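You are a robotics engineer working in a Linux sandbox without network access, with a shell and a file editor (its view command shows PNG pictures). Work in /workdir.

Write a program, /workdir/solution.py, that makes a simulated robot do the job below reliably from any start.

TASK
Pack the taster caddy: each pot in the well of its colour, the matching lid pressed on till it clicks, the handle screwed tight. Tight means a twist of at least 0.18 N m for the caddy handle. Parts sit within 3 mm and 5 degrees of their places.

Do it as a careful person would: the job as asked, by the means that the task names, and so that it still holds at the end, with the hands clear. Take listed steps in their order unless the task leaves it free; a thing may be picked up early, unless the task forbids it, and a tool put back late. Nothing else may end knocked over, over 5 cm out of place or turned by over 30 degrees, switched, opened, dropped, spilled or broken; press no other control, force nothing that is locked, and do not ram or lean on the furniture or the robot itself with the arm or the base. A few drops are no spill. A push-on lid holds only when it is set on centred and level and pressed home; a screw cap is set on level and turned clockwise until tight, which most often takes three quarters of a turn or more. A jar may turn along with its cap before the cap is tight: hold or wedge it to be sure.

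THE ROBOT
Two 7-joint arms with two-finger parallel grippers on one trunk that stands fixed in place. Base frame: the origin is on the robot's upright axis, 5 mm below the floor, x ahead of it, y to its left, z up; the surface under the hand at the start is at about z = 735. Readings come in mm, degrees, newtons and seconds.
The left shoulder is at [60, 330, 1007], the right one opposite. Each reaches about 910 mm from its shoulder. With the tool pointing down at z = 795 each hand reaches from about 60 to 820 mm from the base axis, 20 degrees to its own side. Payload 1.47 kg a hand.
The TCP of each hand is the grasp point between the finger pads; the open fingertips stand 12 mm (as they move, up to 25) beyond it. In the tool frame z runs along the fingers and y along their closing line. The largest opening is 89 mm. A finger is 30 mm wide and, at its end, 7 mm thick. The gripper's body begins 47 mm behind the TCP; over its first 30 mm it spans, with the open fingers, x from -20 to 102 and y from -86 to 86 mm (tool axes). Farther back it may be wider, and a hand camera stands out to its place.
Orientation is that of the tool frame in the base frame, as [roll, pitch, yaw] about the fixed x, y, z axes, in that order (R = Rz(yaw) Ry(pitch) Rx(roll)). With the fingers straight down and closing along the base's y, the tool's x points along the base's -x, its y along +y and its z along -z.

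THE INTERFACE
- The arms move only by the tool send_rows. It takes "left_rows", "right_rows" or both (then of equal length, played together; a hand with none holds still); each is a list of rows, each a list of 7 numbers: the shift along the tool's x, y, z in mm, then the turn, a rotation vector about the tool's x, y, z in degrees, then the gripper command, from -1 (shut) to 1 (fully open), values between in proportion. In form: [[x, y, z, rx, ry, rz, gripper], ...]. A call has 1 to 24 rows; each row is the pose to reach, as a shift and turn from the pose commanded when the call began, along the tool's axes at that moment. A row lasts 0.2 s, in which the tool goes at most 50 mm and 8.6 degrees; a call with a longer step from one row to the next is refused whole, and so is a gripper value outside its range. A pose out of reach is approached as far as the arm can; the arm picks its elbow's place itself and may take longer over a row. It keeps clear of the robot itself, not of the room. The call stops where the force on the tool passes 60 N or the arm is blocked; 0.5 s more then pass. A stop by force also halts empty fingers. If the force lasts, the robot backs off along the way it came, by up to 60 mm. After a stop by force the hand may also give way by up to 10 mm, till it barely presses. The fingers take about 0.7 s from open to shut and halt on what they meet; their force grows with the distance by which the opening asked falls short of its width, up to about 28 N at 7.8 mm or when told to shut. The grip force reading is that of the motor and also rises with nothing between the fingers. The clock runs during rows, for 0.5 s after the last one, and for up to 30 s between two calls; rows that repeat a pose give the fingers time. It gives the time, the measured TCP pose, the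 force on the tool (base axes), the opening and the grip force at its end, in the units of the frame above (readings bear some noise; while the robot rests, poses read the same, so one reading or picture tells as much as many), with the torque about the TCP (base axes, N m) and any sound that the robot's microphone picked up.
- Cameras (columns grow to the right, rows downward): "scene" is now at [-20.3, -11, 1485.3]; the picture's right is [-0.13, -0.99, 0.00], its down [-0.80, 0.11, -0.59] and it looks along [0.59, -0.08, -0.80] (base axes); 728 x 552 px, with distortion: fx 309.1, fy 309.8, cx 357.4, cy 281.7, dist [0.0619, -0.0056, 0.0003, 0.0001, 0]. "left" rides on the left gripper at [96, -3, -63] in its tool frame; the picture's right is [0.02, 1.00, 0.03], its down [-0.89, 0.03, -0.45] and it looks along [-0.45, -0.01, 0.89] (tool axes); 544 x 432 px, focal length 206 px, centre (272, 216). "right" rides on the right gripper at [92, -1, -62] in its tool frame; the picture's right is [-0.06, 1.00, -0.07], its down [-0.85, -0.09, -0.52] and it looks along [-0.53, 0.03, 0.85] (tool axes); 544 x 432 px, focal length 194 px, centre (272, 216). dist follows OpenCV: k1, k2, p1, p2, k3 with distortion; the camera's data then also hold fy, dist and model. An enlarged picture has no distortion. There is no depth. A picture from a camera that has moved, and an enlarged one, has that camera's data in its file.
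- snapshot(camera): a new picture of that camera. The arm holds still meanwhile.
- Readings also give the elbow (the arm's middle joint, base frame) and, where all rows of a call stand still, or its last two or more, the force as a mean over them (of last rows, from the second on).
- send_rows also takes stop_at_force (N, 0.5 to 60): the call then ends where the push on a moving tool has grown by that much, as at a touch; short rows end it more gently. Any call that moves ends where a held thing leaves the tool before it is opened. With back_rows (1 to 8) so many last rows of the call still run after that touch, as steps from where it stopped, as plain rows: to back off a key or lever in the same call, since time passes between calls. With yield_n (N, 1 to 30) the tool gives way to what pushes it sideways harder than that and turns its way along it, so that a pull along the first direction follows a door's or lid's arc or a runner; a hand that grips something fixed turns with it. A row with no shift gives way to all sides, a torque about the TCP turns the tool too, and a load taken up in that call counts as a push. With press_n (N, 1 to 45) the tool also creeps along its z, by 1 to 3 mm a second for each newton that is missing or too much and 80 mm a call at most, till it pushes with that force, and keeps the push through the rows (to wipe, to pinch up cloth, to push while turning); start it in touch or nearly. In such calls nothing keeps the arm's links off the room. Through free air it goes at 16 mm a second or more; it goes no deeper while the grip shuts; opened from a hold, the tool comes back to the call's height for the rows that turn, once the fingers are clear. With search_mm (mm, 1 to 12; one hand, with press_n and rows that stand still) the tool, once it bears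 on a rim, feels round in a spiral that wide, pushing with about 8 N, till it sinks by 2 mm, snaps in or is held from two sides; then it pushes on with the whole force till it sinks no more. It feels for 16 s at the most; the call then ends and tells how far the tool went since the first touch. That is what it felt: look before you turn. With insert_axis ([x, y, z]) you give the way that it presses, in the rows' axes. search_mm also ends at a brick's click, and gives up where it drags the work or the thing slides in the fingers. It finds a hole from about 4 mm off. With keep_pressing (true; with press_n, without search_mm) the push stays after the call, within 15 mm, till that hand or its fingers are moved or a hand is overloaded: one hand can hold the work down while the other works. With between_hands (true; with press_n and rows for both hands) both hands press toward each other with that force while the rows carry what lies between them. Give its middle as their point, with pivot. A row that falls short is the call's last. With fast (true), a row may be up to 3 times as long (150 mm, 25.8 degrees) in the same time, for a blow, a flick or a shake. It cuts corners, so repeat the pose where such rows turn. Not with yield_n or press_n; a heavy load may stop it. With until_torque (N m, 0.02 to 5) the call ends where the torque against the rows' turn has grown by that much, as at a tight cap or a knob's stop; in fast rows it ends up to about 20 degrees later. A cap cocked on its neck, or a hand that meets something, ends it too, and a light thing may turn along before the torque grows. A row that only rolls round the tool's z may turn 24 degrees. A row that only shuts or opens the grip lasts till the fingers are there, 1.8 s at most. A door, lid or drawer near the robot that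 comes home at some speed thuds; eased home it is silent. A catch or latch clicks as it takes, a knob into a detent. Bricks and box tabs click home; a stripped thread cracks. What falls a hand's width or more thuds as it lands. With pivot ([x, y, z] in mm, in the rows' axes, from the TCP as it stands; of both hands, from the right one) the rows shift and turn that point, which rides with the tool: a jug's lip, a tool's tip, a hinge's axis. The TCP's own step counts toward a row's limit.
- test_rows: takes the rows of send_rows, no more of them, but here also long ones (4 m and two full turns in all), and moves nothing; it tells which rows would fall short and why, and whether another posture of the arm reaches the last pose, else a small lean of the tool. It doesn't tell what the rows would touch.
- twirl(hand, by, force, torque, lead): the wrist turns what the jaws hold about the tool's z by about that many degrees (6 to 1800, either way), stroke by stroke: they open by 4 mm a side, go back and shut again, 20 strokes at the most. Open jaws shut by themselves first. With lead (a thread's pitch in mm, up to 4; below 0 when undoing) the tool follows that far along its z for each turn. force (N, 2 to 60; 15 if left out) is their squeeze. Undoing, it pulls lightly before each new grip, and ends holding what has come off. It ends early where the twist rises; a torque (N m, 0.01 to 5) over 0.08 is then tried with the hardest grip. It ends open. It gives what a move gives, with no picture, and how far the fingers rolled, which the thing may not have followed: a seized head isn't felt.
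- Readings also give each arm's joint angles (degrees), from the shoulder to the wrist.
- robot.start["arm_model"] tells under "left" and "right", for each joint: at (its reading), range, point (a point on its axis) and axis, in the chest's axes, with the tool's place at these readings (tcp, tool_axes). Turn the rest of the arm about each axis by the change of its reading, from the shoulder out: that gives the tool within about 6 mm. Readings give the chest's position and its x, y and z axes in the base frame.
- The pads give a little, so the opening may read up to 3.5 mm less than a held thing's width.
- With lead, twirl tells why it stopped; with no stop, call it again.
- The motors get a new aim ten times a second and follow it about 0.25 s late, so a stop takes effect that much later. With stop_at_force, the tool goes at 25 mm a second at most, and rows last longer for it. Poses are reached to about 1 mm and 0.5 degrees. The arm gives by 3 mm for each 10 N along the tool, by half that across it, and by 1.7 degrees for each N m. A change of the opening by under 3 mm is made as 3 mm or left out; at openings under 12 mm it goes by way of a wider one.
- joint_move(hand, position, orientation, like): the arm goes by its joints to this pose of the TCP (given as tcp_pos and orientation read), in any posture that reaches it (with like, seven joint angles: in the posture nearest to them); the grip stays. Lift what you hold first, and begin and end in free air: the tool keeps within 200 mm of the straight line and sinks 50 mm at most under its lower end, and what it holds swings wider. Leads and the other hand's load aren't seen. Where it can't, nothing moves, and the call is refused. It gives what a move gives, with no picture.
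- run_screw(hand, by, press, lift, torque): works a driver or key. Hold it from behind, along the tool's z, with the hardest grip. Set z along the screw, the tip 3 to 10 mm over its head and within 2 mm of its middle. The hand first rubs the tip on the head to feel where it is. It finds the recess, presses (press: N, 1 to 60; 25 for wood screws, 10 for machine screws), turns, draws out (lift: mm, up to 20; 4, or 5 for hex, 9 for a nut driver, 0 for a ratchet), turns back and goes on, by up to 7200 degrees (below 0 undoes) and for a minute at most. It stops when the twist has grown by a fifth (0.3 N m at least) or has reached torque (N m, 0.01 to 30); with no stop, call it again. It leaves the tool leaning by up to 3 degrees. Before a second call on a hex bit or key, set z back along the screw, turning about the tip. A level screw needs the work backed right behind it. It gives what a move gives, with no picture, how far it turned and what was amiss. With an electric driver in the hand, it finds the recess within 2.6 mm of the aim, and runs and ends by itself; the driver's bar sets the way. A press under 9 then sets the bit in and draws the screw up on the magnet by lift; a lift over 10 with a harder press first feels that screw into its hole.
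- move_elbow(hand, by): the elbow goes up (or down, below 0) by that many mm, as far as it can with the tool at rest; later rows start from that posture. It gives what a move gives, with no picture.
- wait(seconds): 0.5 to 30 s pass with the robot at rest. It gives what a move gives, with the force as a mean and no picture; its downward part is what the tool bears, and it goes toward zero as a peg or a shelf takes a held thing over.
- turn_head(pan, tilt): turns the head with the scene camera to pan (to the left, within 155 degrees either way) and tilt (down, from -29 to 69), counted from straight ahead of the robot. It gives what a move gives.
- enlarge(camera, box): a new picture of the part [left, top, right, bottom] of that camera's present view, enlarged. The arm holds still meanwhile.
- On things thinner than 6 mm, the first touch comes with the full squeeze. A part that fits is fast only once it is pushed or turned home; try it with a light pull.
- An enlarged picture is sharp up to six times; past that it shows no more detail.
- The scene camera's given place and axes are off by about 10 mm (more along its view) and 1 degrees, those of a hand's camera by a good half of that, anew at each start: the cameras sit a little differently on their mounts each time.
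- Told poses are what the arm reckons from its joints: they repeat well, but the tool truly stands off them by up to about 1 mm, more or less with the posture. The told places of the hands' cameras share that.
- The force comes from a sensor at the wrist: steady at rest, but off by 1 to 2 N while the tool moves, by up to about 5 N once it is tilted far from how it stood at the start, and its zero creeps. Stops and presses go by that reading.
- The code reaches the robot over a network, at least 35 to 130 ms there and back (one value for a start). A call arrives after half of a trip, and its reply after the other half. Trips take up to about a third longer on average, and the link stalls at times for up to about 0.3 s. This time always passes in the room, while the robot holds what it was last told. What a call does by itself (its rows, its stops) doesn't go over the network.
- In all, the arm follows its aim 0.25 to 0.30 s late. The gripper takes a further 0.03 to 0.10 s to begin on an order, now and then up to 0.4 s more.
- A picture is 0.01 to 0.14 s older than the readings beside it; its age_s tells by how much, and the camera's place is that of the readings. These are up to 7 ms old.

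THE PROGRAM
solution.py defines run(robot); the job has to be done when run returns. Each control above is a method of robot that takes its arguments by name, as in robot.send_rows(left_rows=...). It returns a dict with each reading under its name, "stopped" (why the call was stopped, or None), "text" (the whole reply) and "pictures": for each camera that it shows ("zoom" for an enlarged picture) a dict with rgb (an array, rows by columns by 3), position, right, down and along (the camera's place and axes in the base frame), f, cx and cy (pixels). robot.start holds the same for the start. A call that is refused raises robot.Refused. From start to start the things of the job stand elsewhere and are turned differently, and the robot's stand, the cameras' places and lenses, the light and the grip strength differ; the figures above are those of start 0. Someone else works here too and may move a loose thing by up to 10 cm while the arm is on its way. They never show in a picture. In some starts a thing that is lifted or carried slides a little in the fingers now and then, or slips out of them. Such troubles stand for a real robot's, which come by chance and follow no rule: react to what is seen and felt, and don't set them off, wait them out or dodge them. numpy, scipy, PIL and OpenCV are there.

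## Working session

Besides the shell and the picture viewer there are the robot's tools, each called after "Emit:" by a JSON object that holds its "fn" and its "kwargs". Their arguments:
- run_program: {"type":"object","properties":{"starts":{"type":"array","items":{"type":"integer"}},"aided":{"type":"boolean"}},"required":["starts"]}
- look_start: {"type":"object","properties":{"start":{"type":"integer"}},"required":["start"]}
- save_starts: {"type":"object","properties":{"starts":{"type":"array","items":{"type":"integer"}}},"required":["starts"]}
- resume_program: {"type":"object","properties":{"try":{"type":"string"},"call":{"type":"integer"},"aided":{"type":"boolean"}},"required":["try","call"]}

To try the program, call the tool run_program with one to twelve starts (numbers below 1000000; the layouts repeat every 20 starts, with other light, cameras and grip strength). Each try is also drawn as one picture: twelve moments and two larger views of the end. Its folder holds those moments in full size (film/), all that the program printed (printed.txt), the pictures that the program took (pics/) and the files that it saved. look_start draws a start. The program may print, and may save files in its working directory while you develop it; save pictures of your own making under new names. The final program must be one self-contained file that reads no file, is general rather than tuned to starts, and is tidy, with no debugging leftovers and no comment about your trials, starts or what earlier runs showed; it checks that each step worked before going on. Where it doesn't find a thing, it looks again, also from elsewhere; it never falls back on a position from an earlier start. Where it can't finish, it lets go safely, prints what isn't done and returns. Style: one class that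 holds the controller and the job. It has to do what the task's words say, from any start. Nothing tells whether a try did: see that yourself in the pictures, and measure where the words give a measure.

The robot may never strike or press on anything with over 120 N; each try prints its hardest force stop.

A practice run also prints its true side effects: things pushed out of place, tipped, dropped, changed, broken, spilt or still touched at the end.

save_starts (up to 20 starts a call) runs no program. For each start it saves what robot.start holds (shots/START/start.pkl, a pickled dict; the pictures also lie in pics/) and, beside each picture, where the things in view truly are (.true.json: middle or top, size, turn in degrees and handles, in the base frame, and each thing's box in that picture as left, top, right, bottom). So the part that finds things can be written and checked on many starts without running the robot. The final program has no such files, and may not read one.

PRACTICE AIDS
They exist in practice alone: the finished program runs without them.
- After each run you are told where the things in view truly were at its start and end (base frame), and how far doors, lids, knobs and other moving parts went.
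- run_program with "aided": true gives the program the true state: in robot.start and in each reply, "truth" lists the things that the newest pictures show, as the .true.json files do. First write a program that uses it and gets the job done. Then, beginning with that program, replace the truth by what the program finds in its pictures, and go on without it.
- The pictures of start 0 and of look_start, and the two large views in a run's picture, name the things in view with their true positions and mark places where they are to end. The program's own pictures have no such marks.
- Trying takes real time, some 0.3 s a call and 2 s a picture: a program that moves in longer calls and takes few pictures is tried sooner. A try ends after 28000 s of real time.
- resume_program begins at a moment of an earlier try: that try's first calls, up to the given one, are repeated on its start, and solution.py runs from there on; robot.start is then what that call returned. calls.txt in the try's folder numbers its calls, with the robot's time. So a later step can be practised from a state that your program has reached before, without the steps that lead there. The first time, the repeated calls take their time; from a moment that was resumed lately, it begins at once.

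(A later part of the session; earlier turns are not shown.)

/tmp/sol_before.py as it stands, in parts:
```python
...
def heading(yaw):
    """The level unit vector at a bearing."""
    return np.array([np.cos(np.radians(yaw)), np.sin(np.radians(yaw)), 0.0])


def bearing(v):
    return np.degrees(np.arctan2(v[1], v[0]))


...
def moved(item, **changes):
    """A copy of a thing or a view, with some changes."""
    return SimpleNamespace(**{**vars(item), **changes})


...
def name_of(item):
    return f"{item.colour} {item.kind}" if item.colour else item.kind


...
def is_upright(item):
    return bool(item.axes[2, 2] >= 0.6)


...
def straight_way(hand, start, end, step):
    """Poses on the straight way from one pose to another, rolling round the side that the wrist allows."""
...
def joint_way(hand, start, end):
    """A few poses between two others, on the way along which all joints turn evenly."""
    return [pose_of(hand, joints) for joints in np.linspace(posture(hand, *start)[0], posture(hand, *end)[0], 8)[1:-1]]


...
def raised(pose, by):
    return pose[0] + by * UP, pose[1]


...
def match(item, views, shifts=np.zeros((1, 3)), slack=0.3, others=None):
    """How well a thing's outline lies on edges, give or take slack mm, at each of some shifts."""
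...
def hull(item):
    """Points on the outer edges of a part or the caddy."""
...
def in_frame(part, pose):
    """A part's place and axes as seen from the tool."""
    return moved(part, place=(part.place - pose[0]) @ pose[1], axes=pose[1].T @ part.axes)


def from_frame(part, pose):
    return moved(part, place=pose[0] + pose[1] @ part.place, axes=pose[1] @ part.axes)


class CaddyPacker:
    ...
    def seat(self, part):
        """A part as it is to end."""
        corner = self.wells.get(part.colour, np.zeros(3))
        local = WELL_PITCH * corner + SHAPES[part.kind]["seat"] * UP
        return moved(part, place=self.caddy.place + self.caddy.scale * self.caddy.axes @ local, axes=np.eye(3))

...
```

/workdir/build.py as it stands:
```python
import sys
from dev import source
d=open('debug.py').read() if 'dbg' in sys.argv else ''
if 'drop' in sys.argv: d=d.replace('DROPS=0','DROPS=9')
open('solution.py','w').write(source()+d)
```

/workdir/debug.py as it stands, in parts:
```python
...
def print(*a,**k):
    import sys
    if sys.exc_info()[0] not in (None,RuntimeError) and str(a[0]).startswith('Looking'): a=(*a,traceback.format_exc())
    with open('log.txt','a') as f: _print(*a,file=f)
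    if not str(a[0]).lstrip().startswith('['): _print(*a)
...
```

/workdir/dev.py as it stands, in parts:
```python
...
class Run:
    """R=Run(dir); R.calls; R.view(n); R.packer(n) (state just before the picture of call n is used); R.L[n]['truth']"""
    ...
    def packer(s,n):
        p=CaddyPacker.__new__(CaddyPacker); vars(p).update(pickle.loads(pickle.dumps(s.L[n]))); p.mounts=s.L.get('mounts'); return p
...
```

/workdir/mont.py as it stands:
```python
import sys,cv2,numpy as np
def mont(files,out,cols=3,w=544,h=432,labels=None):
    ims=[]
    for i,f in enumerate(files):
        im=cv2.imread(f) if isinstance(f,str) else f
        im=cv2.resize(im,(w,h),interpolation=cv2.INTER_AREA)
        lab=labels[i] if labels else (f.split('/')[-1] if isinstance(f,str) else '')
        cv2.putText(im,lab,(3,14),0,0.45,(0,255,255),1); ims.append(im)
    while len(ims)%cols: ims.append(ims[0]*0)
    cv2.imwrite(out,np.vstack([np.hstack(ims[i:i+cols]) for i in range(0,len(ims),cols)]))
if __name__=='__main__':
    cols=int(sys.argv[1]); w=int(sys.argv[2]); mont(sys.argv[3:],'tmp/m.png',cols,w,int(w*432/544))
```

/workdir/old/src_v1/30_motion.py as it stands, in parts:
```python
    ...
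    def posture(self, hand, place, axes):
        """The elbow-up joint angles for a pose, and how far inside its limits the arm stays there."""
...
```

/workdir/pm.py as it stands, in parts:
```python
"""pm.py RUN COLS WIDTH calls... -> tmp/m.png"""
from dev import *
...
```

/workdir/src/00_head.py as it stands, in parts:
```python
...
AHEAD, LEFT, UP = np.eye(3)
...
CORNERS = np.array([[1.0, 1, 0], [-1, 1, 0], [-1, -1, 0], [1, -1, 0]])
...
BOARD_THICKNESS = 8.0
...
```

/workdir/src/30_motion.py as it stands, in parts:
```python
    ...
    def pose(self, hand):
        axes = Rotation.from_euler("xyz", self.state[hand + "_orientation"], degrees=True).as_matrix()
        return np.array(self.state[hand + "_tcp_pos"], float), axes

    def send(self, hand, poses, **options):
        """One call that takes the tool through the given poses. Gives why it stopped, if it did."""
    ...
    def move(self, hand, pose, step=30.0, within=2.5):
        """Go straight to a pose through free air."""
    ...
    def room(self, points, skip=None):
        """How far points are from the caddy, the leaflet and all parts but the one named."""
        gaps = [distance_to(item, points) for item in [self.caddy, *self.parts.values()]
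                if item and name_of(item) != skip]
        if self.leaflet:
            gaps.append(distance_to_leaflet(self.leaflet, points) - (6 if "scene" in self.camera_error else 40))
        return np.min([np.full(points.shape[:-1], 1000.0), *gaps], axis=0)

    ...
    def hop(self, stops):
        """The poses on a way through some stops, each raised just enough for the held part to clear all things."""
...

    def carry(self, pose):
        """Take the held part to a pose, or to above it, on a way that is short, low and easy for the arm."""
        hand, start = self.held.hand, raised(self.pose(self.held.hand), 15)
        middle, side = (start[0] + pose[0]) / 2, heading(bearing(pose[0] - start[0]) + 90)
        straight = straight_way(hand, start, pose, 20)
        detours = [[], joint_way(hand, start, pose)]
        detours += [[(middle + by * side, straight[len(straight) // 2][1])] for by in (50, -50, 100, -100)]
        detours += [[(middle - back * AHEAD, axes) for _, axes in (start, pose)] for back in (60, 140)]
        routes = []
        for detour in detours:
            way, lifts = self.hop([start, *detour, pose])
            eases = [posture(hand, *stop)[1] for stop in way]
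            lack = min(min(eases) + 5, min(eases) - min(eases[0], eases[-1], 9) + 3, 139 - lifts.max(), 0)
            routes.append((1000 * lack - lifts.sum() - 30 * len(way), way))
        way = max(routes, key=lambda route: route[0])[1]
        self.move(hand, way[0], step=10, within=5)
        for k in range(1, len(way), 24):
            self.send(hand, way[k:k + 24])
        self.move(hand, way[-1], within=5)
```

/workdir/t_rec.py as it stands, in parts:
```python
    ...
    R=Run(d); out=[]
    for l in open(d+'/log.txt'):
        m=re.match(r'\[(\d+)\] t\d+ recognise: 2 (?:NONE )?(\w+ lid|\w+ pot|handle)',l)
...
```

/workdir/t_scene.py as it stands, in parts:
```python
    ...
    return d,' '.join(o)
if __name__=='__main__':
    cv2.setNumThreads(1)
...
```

View /workdir/runs/051_start37377/film.png

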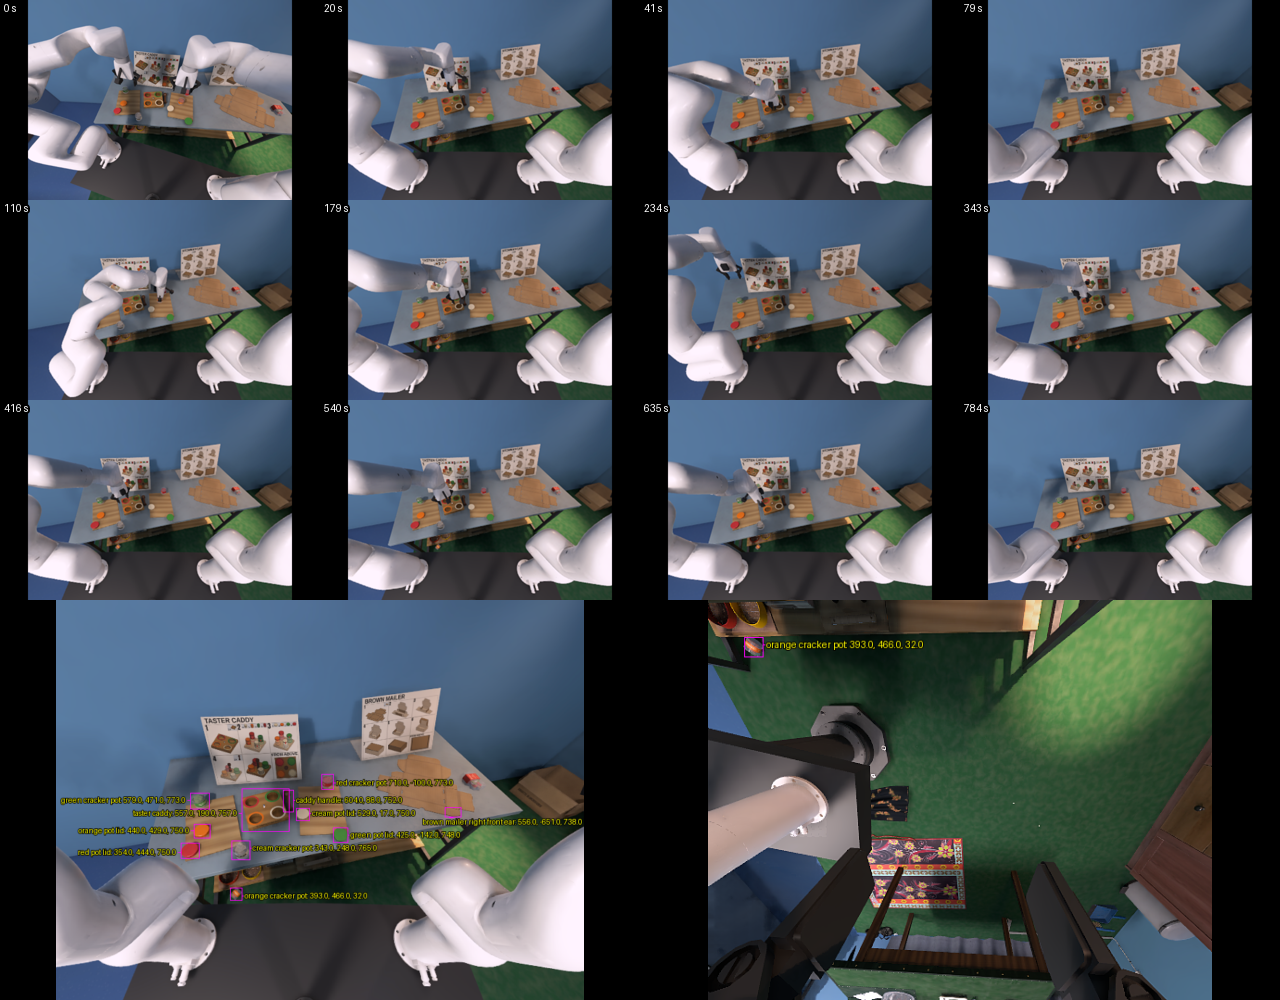

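```bash
cd /workdir && cat > solution.py <<'E'
def run(robot):
    t = robot.start["text"]
    print("\n".join(l for l in t.splitlines() if not any(k in l for k in ("chest", "elbow", "head pan", "joint")))[:900])
E
```

```text
(no output)
```

Emit:
{"fn": "resume_program", "kwargs": {"try": "051_start37377", "call": 61, "aided": true}}

```text
start 37377: the program ran to its end; ended at 112 s after 0 calls; force stops 0; side effects: caddy pot orange on the floor; picture: runs/052_start37377/film.png
truly, at the start (base frame, mm): taster caddy middle [557.0, 190.0, 757.0], turned -70.0 degrees; red cracker pot middle [710.0, -100.0, 773.0], turned -73.0 degrees; green cracker pot middle [579.0, 471.0, 773.0], turned 78.0 degrees; orange cracker pot middle [590.0, -59.0, 773.0], turned 56.0 degrees; cream cracker pot middle [343.0, 248.0, 765.0], turned -12.0 degrees; red pot lid middle [354.0, 444.0, 750.0], turned -71.0 degrees; green pot lid middle [425.0, -142.0, 748.0], turned -101.0 degrees; orange pot lid middle [440.0, 429.0, 750.0], turned -71.0 degrees; cream pot lid middle [505.0, 18.0, 750.0], turned 94.0 degrees; caddy handle middle [604.0, 88.0, 752.0], turned 98.0 degrees; caddy parts board middle [478.0, 401.0, 740.0], turned -70.0 degrees; caddy parts board middle [570.0, -66.0, 740.0], turned -86.0 degrees
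truly, at the end (base frame, mm): taster caddy middle [557.0, 190.0, 757.0], turned -70.0 degrees; red cracker pot middle [710.0, -100.0, 773.0], turned -73.0 degrees; green cracker pot middle [579.0, 471.0, 773.0], turned 78.0 degrees; orange cracker pot middle [426.0, 77.0, 763.0], turned 16.0 degrees; cream cracker pot middle [343.0, 248.0, 765.0], turned -12.0 degrees; red pot lid middle [354.0, 444.0, 750.0], turned -71.0 degrees; green pot lid middle [425.0, -142.0, 748.0], turned -101.0 degrees; orange pot lid middle [440.0, 429.0, 750.0], turned -71.0 degrees; cream pot lid middle [529.0, 17.0, 750.0], turned 131.0 degrees; caddy handle middle [604.0, 88.0, 752.0], turned 98.0 degrees; caddy parts board middle [570.0, -67.0, 740.0], turned -86.0 degrees; caddy parts board middle [478.0, 401.0, 740.0], turned -70.0 degrees; caddy leaflet middle [829.0, 246.0, 869.0], turned -83.0 degrees; brown mailer right front ear middle [556.0, -651.0, 738.0], turned to -0.0 degrees (shut 90.0, open 0.0)
truly, parts that move: brown mailer right front ear turns from 90 (shut) to 0 (open) degrees: -0 at the start, -0 to -0 on the way, -0 at the end; brown mailer left inner wall turns from 90 (shut) to 0 (open) degrees: 0 at the start, 0 to 0 on the way, 0 at the end; brown mailer left front ear turns from 90 (shut) to 0 (open) degrees: -0 at the start, -0 to -0 on the way, -0 at the end; brown mailer left wall top turns from 90 (shut) to 0 (open) degrees: 0 at the start, 0 to 0 on the way, 0 at the end; brown mailer left outer wall turns from 90 (shut) to 0 (open) degrees: 0 at the start, 0 to 0 on the way, 0 at the end
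t: 112.3
left_tcp_pos: [495.0, 69.3, 845.1]
left_orientation: [-179.8, 0.3, -83.0]
left_wrist_force: [0.2, 0.0, -0.2]
left_ft_torque: [0.01, 0.03, 0.03]
left_width: 46.7
left_grasp_force: 0.1
right_tcp_pos: [250.0, -690.2, 1030.0]
right_orientation: [-179.9, 0.1, 10.1]
right_wrist_force: [0.0, 0.2, -0.2]
right_ft_torque: [-0.01, 0.01, 0.0]
right_width: 89.0
right_grasp_force: 0.0
stopped in row 9 (left hand): the held thing left the tool; the commanded pose is now the measured one
```

Emit:
{"fn": "resume_program", "kwargs": {"try": "051_start38398", "call": 448, "aided": true}}

```text
start 38398: the program ran to its end; ended at 835 s after 0 calls; force stops 0; side effects: the hand isn't clear of caddy handle; picture: runs/053_start38398/film.png
truly, at the start (base frame, mm): taster caddy middle [503.0, 118.0, 742.0], turned -103.0 degrees; red cracker pot middle [527.0, -153.0, 757.0], turned -114.0 degrees; green cracker pot middle [728.0, 221.0, 749.0], turned 174.0 degrees; orange cracker pot middle [696.0, 374.0, 757.0], turned 27.0 degrees; cream cracker pot middle [564.0, -23.0, 757.0], turned -158.0 degrees; red pot lid middle [486.0, 306.0, 737.0], turned 33.0 degrees; green pot lid middle [418.0, -10.0, 737.0], turned -116.0 degrees; orange pot lid middle [548.0, 386.0, 737.0], turned 56.0 degrees; cream pot lid middle [331.0, -143.0, 729.0], turned -20.0 degrees; caddy handle middle [656.0, -30.0, 742.0], turned 30.0 degrees; caddy parts board middle [515.0, -96.0, 727.0], turned -95.0 degrees; caddy parts board middle [597.0, 356.0, 727.0], turned -115.0 degrees; brown mailer left lid wing middle [470.0, -342.0, 725.0], turned to 0.0 degrees (shut 90.0, open 0.0); brown mailer left back ear middle [383.0, -369.0, 725.0], turned to 0.0 degrees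 (shut 90.0, open 0.0); brown mailer left inner wall middle [277.0, -353.0, 725.0], turned to 0.0 degrees (shut 90.0, open 0.0); brown mailer left wall top middle [291.0, -379.0, 725.0], turned to 0.0 degrees (shut 90.0, open 0.0)
truly, at the end (base frame, mm): taster caddy middle [508.0, 117.0, 742.0], turned -112.0 degrees; red cracker pot middle [566.0, 143.0, 759.0], turned -98.0 degrees; green cracker pot middle [532.0, 59.0, 759.0], turned 146.0 degrees; orange cracker pot middle [482.0, 174.0, 759.0], turned -5.0 degrees; cream cracker pot middle [449.0, 93.0, 759.0], turned -167.0 degrees; red pot lid middle [566.0, 143.0, 782.0], turned 14.0 degrees; green pot lid middle [532.0, 59.0, 782.0], turned -123.0 degrees; orange pot lid middle [482.0, 174.0, 782.0], turned 23.0 degrees; cream pot lid middle [449.0, 93.0, 782.0], turned 13.0 degrees; caddy handle middle [508.0, 117.0, 798.0], turned -132.0 degrees; caddy parts board middle [514.0, -96.0, 727.0], turned -95.0 degrees; caddy parts board middle [597.0, 356.0, 727.0], turned -115.0 degrees; brown mailer right front ear middle [339.0, -665.0, 725.0], turned to -0.0 degrees (shut 90.0, open 0.0); brown mailer front wall middle [283.0, -557.0, 725.0], turned to 0.0 degrees (shut 90.0, open 0.0); cracker sample box middle [319.0, -860.0, 738.0], turned -17.0 degrees; caddy leaflet middle [846.0, 15.0, 856.0], turned -102.0 degrees
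truly, parts that move: brown mailer left lid wing turns from 90 (shut) to 0 (open) degrees: 0 at the start, 0 to 0 on the way, 0 at the end; brown mailer left back ear turns from 90 (shut) to 0 (open) degrees: 0 at the start, 0 to 0 on the way, 0 at the end; brown mailer left inner wall turns from 90 (shut) to 0 (open) degrees: 0 at the start, 0 to 0 on the way, 0 at the end; brown mailer left wall top turns from 90 (shut) to 0 (open) degrees: 0 at the start, 0 to 0 on the way, 0 at the end; brown mailer tuck flap turns from 90 (shut) to 0 (open) degrees: -0 at the start, -0 to -0 on the way, -0 at the end; brown mailer right front ear turns from 90 (shut) to 0 (open) degrees: -0 at the start, -0 to -0 on the way, -0 at the end; brown mailer front wall turns from 90 (shut) to 0 (open) degrees: 0 at the start, 0 to 0 on the way, 0 at the end; brown mailer right outer wall turns from 90 (shut) to 0 (open) degrees: 0 at the start, 0 to 0 on the way, 0 at the end
t: 834.5
left_tcp_pos: [508.6, 116.7, 844.1]
left_orientation: [179.8, 0.1, -60.9]
left_wrist_force: [-0.4, 0.0, -0.2]
left_mean force: [-0.43, 0.05, -0.24]
left_ft_torque: [-0.01, -0.06, 0.0]
left_width: 45.4
left_grasp_force: 0.0
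right_tcp_pos: [250.3, -690.1, 1030.0]
right_orientation: [-180.0, 0.0, 9.9]
right_wrist_force: [0.0, -0.2, -0.1]
right_mean force: [0.08, -0.2, -0.02]
right_ft_torque: [0.03, 0.0, -0.01]
right_width: 33.5
right_grasp_force: 0.0
fingers rolled: 720.0
strokes: 6
```

Emit:
{"fn": "resume_program", "kwargs": {"try": "051_start38398", "call": 449, "aided": true}}

```text
start 38398: the program ran to its end; ended at 862 s after 0 calls; force stops 0; side effects: the hand isn't clear of caddy handle; picture: runs/054_start38398/film.png
truly, at the start (base frame, mm): taster caddy middle [503.0, 118.0, 742.0], turned -103.0 degrees; red cracker pot middle [527.0, -153.0, 757.0], turned -114.0 degrees; green cracker pot middle [728.0, 221.0, 749.0], turned 174.0 degrees; orange cracker pot middle [696.0, 374.0, 757.0], turned 27.0 degrees; cream cracker pot middle [564.0, -23.0, 757.0], turned -158.0 degrees; red pot lid middle [486.0, 306.0, 737.0], turned 33.0 degrees; green pot lid middle [418.0, -10.0, 737.0], turned -116.0 degrees; orange pot lid middle [548.0, 386.0, 737.0], turned 56.0 degrees; cream pot lid middle [331.0, -143.0, 729.0], turned -20.0 degrees; caddy handle middle [656.0, -30.0, 742.0], turned 30.0 degrees; caddy parts board middle [515.0, -96.0, 727.0], turned -95.0 degrees; caddy parts board middle [597.0, 356.0, 727.0], turned -115.0 degrees; brown mailer left lid wing middle [470.0, -342.0, 725.0], turned to 0.0 degrees (shut 90.0, open 0.0); brown mailer left back ear middle [383.0, -369.0, 725.0], turned to 0.0 degrees (shut 90.0, open 0.0); brown mailer left inner wall middle [277.0, -353.0, 725.0], turned to 0.0 degrees (shut 90.0, open 0.0); brown mailer left wall top middle [291.0, -379.0, 725.0], turned to 0.0 degrees (shut 90.0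, open 0.0)
truly, at the end (base frame, mm): taster caddy middle [509.0, 117.0, 742.0], turned -168.0 degrees; red cracker pot middle [563.0, 83.0, 759.0], turned -155.0 degrees; green cracker pot middle [474.0, 65.0, 759.0], turned 89.0 degrees; orange cracker pot middle [545.0, 170.0, 759.0], turned -61.0 degrees; cream cracker pot middle [457.0, 153.0, 759.0], turned 136.0 degrees; red pot lid middle [563.0, 83.0, 782.0], turned -43.0 degrees; green pot lid middle [474.0, 65.0, 782.0], turned -180.0 degrees; orange pot lid middle [545.0, 170.0, 782.0], turned -33.0 degrees; cream pot lid middle [457.0, 153.0, 782.0], turned -44.0 degrees; caddy handle middle [509.0, 117.0, 797.0], turned -56.0 degrees; caddy parts board middle [514.0, -96.0, 727.0], turned -95.0 degrees; caddy parts board middle [597.0, 356.0, 727.0], turned -115.0 degrees; brown mailer right front ear middle [339.0, -665.0, 725.0], turned to -0.0 degrees (shut 90.0, open 0.0); brown mailer front wall middle [283.0, -557.0, 725.0], turned to 0.0 degrees (shut 90.0, open 0.0); cracker sample box middle [319.0, -860.0, 738.0], turned -17.0 degrees; caddy leaflet middle [846.0, 15.0, 856.0], turned -102.0 degrees
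truly, parts that move: brown mailer left lid wing turns from 90 (shut) to 0 (open) degrees: 0 at the start, 0 to 0 on the way, 0 at the end; brown mailer left back ear turns from 90 (shut) to 0 (open) degrees: 0 at the start, 0 to 0 on the way, 0 at the end; brown mailer left inner wall turns from 90 (shut) to 0 (open) degrees: 0 at the start, 0 to 0 on the way, 0 at the end; brown mailer left wall top turns from 90 (shut) to 0 (open) degrees: 0 at the start, 0 to 0 on the way, 0 at the end; brown mailer right front ear turns from 90 (shut) to 0 (open) degrees: -0 at the start, -0 to -0 on the way, -0 at the end; brown mailer front wall turns from 90 (shut) to 0 (open) degrees: 0 at the start, 0 to 0 on the way, 0 at the end
t: 862.4
left_tcp_pos: [509.4, 116.5, 844.0]
left_orientation: [179.1, 0.1, -105.0]
left_wrist_force: [0.1, 0.3, -0.1]
left_mean force: [0.17, 0.23, -0.13]
left_ft_torque: [-0.06, 0.03, 0.01]
left_width: 45.4
left_grasp_force: 0.0
right_tcp_pos: [250.3, -690.1, 1030.0]
right_orientation: [-180.0, 0.0, 9.9]
right_wrist_force: [0.0, -0.1, 0.0]
right_mean force: [0.18, -0.11, -0.06]
right_ft_torque: [0.01, 0.0, -0.01]
right_width: 33.5
right_grasp_force: 0.0
fingers rolled: 277.0
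strokes: 4
stopped: the twist at the wrist rose to the torque asked for
```

```bash
cd /workdir && python3 build.py
sed -n '/def survey/,/def check_hold/p' src/40*.py; cat dev.py; grep -n "def straight_way" -A16 src/12*.py; grep -n "def inside_boards" -A8 src/22*.py
```

```text
    def survey(self, views=None):
        """Find all loose parts from the head, and with the hands' cameras where that leaves a doubt."""
        plan = plan_view(views or self.overview(), self.level)
        self.follow_caddy([plan], [self.parts[name] for name in self.packed])
        self.see_leaflet(plan)
        for colour in COLOURS:
            if f"{colour} pot" in self.packed and f"{colour} lid" not in self.packed:
                self.check_well(self.parts[f"{colour} pot"], plan)
        before, self.inspected = self.parts, []
        self.fallen.update({name: part.place for name, part in before.items() if self.misses[name] > 1})
        self.parts = {name: part for name, part in before.items() if part.measured and name not in self.fallen}
        self.search(plan, "scene", (grid(400, 600, 200)[1:] + 480 * AHEAD).reshape(-1, 3))
        self.boards = find_boards(plan, self.level, self.caddy, self.parts.values(), self.palette["scene"])
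        for (ahead, aside, roll), hand in product(SEARCH_STANCES, SIDE):
            if self.doubtful():
                spot = np.r_[self.caddy.place[:2] + [ahead, aside * SIDE[hand]], self.level]
                view = self.look_from(hand, moved(self.caddy, place=spot), 130, roll, 340, 15)
                self.search(view, hand, spot + 100 * CORNERS)
        for name in set(map(name_of, self.doubtful())) - set(self.parts):
            self.fallen.setdefault(name, before.get(name, self.caddy).place)

    def check_well(self, pot, view):
        """Whether a view shows a pot in its well. If not, it is to be looked for."""
        if fit(self.seat(pot), [view], (2, 1.5, 1), (1, 1, 1, 1, 1, 0), self.beside(pot)).score > 0.28:
            return True
        self.packed.discard(name_of(pot))
        self.fallen[name_of(pot)] = self.seat(pot).place
        return False

    def certain(self):
        """The parts whose places are known well enough."""
        return [part for name, part in self.parts.items()
                if name not in self.fallen and (part.measured or part.rating > SURE_RATING)]

    def doubtful(self):
        return [part for part in kit(self.caddy) if name_of(part) not in map(name_of, self.certain())]

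    def could_rest(self, guess, aloft=False):
        """Whether a part could rest like this: before the leaflet, and over the caddy or else beside it."""
        foot = np.r_[guess.place[:2], self.level]
        before = not self.leaflet or distance_to_leaflet(self.leaflet, foot) > 0
        return before and (distance_to(self.caddy, foot) < 15 if aloft else distance_to(self.caddy, foot) > 3)

    def search(self, view, camera, spots):
        """Look for the doubtful parts in a view, round some spots."""
        wanted, known, found = self.doubtful(), self.certain(), []
        for kind in sorted({part.kind for part in wanted}):
            alike = [part for part in wanted if part.kind == kind]
            for tilt in SHAPES[kind]["usual"]:
                guesses = list(filter(self.could_rest, rough_places(alike[0], self.level + 6, tilt, view, spots)))
                for part in alike:
                    found += sightings(part, guesses, 7, view, self.palette[camera], known)
        for item in surest_first(found):
            name = name_of(item)
            new = not any(name == name_of(other) or clashes(item, other, view) for other in known)
            if new and item.rating > LEAST_RATING:
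                known.append(item)
                self.parts[name] = surest_first([item, self.parts.get(name, item)])[0]
        for part in wanted:
            if name_of(part) in self.fallen:
                any(map(self.inspect, self.traces(part, view, camera, spots)))

    def traces(self, part, view, camera, spots):
        """Yields the likeliest few places of a fallen part in a view, however it may have come to rest."""
        caddy, known, name = self.caddy, self.certain(), name_of(part)
        found = [self.parts.pop(name)] if name in self.parts else []
        yield from [item for item in found if item.rating > SURE_RATING]
        bare = unexplained(view, [caddy, *known])
        for tilt in SHAPES[part.kind]["fallen"]:
            low = rough_places(part, self.level + 5, tilt, bare, spots)
            high = [guess for up in (-8, 10, 40)
                    for guess in rough_places(part, caddy.place[2] + up * caddy.scale, tilt, bare, [caddy.place])]
            for guesses in (filter(self.could_rest, low), [guess for guess in high if self.could_rest(guess, True)]):
                found += sightings(part, guesses, 3, bare, self.palette[camera], known)
        found.append(rated(refit(self.seat(part), [view], known, 1), [view], self.palette[camera], known))
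        for item in found:
            item.rating -= np.linalg.norm(item.place - self.fallen[name]) / 1000
        yield from spread_out([item for item in surest_first(found) if item.rating > TRACE_RATING], 40, 2)
        below = moved(part, place=np.r_[self.fallen[name][:2], self.level + 24])
        yield below if self.could_rest(below) else moved(below, place=below.place + CADDY_HEIGHT * UP)

    def inspect(self, guess):
        """Look from three sides at a place where a fallen part may be. Tells whether it is there."""
        name, others = name_of(guess), self.certain()
        if any(name_of(other) == name and np.linalg.norm(other.place - guess.place) < 20 for other in self.inspected):
            return False
        self.inspected.append(guess)
        self.parts[name] = guess
        hand = nearer_hand(guess.place)
        views = [self.look_from(hand, guess, 45, *stance) for stance in INSPECTION_STANCES]
        del self.parts[name]
        found = fallen_part(guess, views, self.palette[hand], others, self.caddy)
        if self.is_credible(found):
            self.parts[name] = moved(found, measured=True)
            del self.fallen[name]
        return name in self.parts

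    def is_credible(self, found):
        """Whether a part's rating in close views is high enough. Less is asked of a tipped or an often missed one."""
        return found.rating > LEAST_RATING - 0.11 * (not is_upright(found)) - 0.1 * (self.misses[name_of(found)] > 2)

    def beside(self, part):
        return [other for name, other in self.parts.items() if name != name_of(part)]

    def recognise(self, hand, part, views, half):
        """Measure a part in close views. Gives None unless the latest view shows it."""
        others = self.beside(part)
        found = pin_down(part, views, half, others)[0]
        if views[1:]:
            found = moved(oriented(found, views, others), measured=True)
        elif found.kind != "handle" and found.axes[:, 2] @ part.axes[:, 2] < 0:
            found = turned_over(found)
        latest = moved(found, score=match(found, views[-1:], others=others)[0])
        found = moved(found, rating=rated(latest, views, self.palette[hand], others).rating)
        if not self.is_credible(found):
            return None
        if angle(found.axes[:, 2], UP) < 3.5:
            found.axes = np.eye(3)
        self.parts[name_of(part)] = found
        return found

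    def check_hold(self, view):
import pickle,glob,re,numpy as np,cv2,time,sys
from mont import mont
np.set_printoptions(suppress=True,precision=2,linewidth=200)
def source():
    fs=sorted(glob.glob('src/[0-9]*.py')); s=''
    for f in fs:
        if f>='src/3' and 'class ' not in s: s+='\n\nclass CaddyPacker:\n'
        s+=open(f).read()
    return s
exec(compile(source(),'built','exec'))
def load(d):
    L=pickle.load(open(d+'/log.pkl','rb'))
    fs=sorted(f for f in glob.glob(d+'/pics/*.png') if '/000_' not in f)
    assert len(fs)==len(L),(len(fs),len(L))
    for v,f in zip(L,fs): v['rgb']=cv2.imread(f)[...,::-1]; v['file']=f
    return L
def bare():
    s=CaddyPacker.__new__(CaddyPacker); s.scale=1.0; s.camera_error={c:np.zeros(6) for c in ('scene','left','right')}; return s
def tr(v,n):
    for t in v['truth']:
        if t['name']==n: return t
def draw(view,items,others=()):
    im=np.ascontiguousarray(view.rgb[...,::-1]*1.3).clip(0,255).astype(np.uint8)
    for it in items:
        for u in project(view,outline(it,view,3,others)[0]): cv2.circle(im,(int(round(u[0])),int(round(u[1]))),1,(255,255,0),-1)
    return im
RUNS=sorted(glob.glob('runs/009_*')+glob.glob('runs/010_*'),key=lambda d:int(d.split('start')[1]))
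class Run:
    """R=Run(dir); R.calls; R.view(n); R.packer(n) (state just before the picture of call n is used); R.L[n]['truth']"""
    def __init__(s,d):
        d=d if '/' in d else sorted(glob.glob(f'runs/{d}'))[-1]
        s.d=d; s.L=pickle.load(open(d+'/log.pkl','rb')); s.calls=sorted(n for n in s.L if isinstance(n,int))
        s.files=dict(zip(s.calls[::-1],sorted(glob.glob(d+'/pics/*zoom.png'),key=lambda f:-int(f.split('/')[-1].split('_')[0]))))
    def view(s,n):
        v=s.L[n]['view']; w=make_view(cv2.GaussianBlur(cv2.imread(s.files[n])[...,::-1].astype(np.float32),(0,0),0.8),v.eye,v.axes,v.f,v.centre); w.screens=v.screens; return w
    def packer(s,n):
        p=CaddyPacker.__new__(CaddyPacker); vars(p).update(pickle.loads(pickle.dumps(s.L[n]))); p.mounts=s.L.get('mounts'); return p
def tname(c): return {'pot':f'{c.colour} cracker pot','lid':f'{c.colour} pot lid','handle':'caddy handle','caddy':'taster caddy'}[c.kind]
36:def straight_way(hand, start, end, step):
37-    """Poses on the straight way from one pose to another, rolling round the side that the wrist allows."""
38-    yaws, leans, rolls = [], [], []
39-    for place, axes in (start, end):
40-        yaws.append(bearing(-swing(axes[:, 2], -UP) @ axes[:, 0]))
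41-        leans.append(turn_vector(pointing_down(yaws[-1]).T @ axes))
42-        joints = posture(hand, place, axes)[0]
43-        rolls.append(SIDE[hand] * (joints[6] - joints[0]))
44-    roll = (yaws[1] - yaws[0] + 180) % 360 - 180
45-    length = np.linalg.norm(end[0] - start[0])
46-    if abs(roll) > 10 or length > 150:
47-        roll += 360 * round((rolls[1] - rolls[0] - roll) / 360)
48-    count = int(max(length / step, np.hypot(roll, np.linalg.norm(leans[1] - leans[0])) / 6.5)) + 1
49-    return [(start[0] + k * (end[0] - start[0]),
50-             pointing_down(yaws[0] + k * roll) @ turn(leans[0] + k * (leans[1] - leans[0])))
51-            for k in np.arange(1, count + 1) / count]
52-
21:def inside_boards(boards, points):
22-    """How far points lie inside the outline of any of the boards; below 0 outside."""
23-    depths = [(board.half - np.abs((points - board.place) @ board.axes)[..., :2]).min(-1) for board in boards]
24-    return np.max([np.full(points.shape[:-1], -1000.0), *depths], axis=0)
25-
26-
27-def distance_to_leaflet(leaflet, points):
28-    local = (points - leaflet.place) @ leaflet.axes
29-    return np.max([-local @ turn(LEFT, LEAFLET_LEAN)[:, 0], np.abs(local[..., 1]) - LEAFLET_HALF,
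```

```bash
cd /workdir && python3 - <<'E'
import re,glob
f=glob.glob('src/30*.py')[0]; s=open(f).read()
i=s.index('    def carry(self, pose):')
s=s[:i]+'''    def hazard(self, way):
        """How badly a slip on a way would end: over a thing the part may tip and roll, and off the work, fall."""
        corners = [board.place + CORNERS * np.r_[board.half, 0] @ board.axes.T for board in self.boards]
        work = cv2.convexHull(np.vstack([*corners, hull(self.caddy)])[:, :2].astype(np.float32))
        shadows = np.array([hull(from_frame(self.held, pose)) for pose in way])
        shadows[..., 2] = self.level + BOARD_THICKNESS
        over = self.room(shadows, name_of(self.held)).min(1) < 8
        inside = np.array([cv2.pointPolygonTest(work, spot[:2].tolist(), True) for spot in shadows.mean(1)])
        return 100 * over.sum() + 2 * (15 - inside).clip(0).sum()

    def route(self, start, end):
        """A way for the held part that is easy for the arm, safe, low and short."""
        hand, side = self.held.hand, heading(bearing(end[0] - start[0]) + 90)
        straight = [start, *straight_way(hand, start, end, 5)]
        thirds = [straight[len(straight) * k // 3] for k in (1, 2)]
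        detours = [[], joint_way(hand, start, end)]
        detours += [[(place + by * side, axes) for (place, axes), by in zip(thirds, bends)]
                    for bends in product(range(-140, 141, 35), repeat=2)]
        detours += [[((start[0] + end[0]) / 2 - back * AHEAD, axes) for _, axes in (start, end)] for back in (60, 140)]
        routes = []
        for detour in detours:
            way, lifts = self.hop([start, *detour, end])
            eases = [posture(hand, *stop)[1] for stop in way]
            lack = min(min(eases) + 5, min(eases) - min(eases[0], eases[-1], 9) + 3, 139 - lifts.max(), 0)
            routes.append((1000 * lack - self.hazard(way) - lifts.sum() - 15 * len(way), way))
        return max(routes, key=lambda route: route[0])[1]

    def carry(self, pose):
        """Take the held part to a pose, or to above it."""
        hand = self.held.hand
        way = self.route(raised(self.pose(hand), 12), pose)
        self.move(hand, way[0], step=10, within=5)
        for k in range(1, len(way), 24):
            self.send(hand, way[k:k + 24])
        self.move(hand, way[-1], within=5)

'''
open(f,'w').write(s)
E
tail -c 200 old/v051/30_motion.py | cat -A | tail -3
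cat > t_route.py <<'E'
from dev import *
import importlib.util
spec=importlib.util.spec_from_file_location('o','old/v051/solution.py'); O=importlib.util.module_from_spec(spec); spec.loader.exec_module(O)
from multiprocessing import Pool
def one(d):
    R=Run(d); out=[]
    for l in open(d+'/log.txt'):
        m=re.match(r'\[(\d+)\] t\d+ pick_up: ((?:\w+ )?(?:pot|lid|handle)) (left|right)',l)
        if not m: continue
        n=max(c for c in R.calls if c<int(m.group(1))); s=R.packer(n); part=s.parts[m.group(2)]
        if not is_upright(part): continue
        plan=s.plan(part,[s.seat(part)],[m.group(3)])
        if not plan: continue
        s.held=moved(in_frame(plan.pick.part,plan.pick.pose),hand=plan.hand,grip=plan.grip)
        end=raised(plan.place.pose,{'pot':34,'lid':27,'handle':32}[part.kind]); res=[]
        for cls in (O.CaddyPacker,CaddyPacker):
            q=cls.__new__(cls); vars(q).update(vars(s)); way=[]
            q.pose=lambda h:plan.pick.pose; q.send=lambda h,p:way.extend(p); q.move=lambda h,p,**k:way or way.append(p)
            t=time.process_time(); q.carry(end); t=time.process_time()-t
            P=np.array([from_frame(s.held,p).place for p in way]); seg=np.r_[0,np.linalg.norm(np.diff(P[:,:2],axis=0),axis=1)]
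            sh=np.array([hull(from_frame(s.held,p)) for p in way]); low=sh[...,2].min(1)-s.level; sh[...,2]=s.level+8
            over=s.room(sh,name_of(part)).min(1)<2
            res.append((seg.sum(),seg[over].sum(),(seg*low)[over].sum()/100,low.max(),min(posture(plan.hand,*p)[1] for p in way),t,P))
        out.append((d,name_of(part),res,s))
    return out
if __name__=='__main__':
    ds=sorted(glob.glob('runs/035_*')+glob.glob('runs/032_*'))
    A=[x for o in Pool(8).map(one,ds) for x in o]
    for kind in('pot','lid','handle'):
        for k in(0,1): print(kind,k,np.mean([a[2][k][:6] for a in A if kind in a[1]],0),np.min([a[2][k][4] for a in A if kind in a[1]]).round(1))
    B=sorted([a for a in A if 'pot' in a[1]],key=lambda a:a[2][0][0]-a[2][1][0])[:12]; tiles=[]
    for d,n,res,s in B:
        im=np.full((260,400,3),255,np.uint8); px=lambda P:np.c_[200-(P[:,1]-s.caddy.place[1])*.45,120-(P[:,0]-s.caddy.place[0])*.45].astype(np.int32)
        for b in s.boards: cv2.polylines(im,[px(b.place+CORNERS*np.r_[b.half,0]@b.axes.T)],True,(150,150,150))
        for p in [s.caddy,*s.parts.values()]: cv2.polylines(im,[cv2.convexHull(px(hull(p)))],True,(0,0,0) if p.kind!='lid' else (0,160,0))
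        for r,c in zip(res,((0,0,255),(255,0,0))): cv2.polylines(im,[px(r[6])],False,c,2)
        cv2.putText(im,d[9:]+' '+n,(2,12),0,.45,(0,0,0)); tiles.append(im)
    cv2.imwrite('tmp/m.png',np.vstack([np.hstack(tiles[k:k+3]) for k in range(0,12,3)]))
E
OMP_NUM_THREADS=1 OPENBLAS_NUM_THREADS=1 timeout 560 python3 t_route.py
```

```text
            self.send(hand, way[k:k + 24])$
        self.move(hand, way[-1], within=5)$
$
pot 0 [285.49 150.52 102.78  72.21  25.41   0.13] 3.1
pot 1 [322.9  127.5   86.05  69.91  23.92   1.79] 3.5
lid 0 [267.73 124.73 106.39  92.22  22.48   0.1 ] 3.7
lid 1 [303.79 105.61  93.27  91.86  20.85   1.39] 3.1
handle 0 [254.45 114.55 101.39  92.76  29.62   0.1 ] 12.7
handle 1 [260.52 115.41 101.14  93.03  29.43   1.61] 12.7
```

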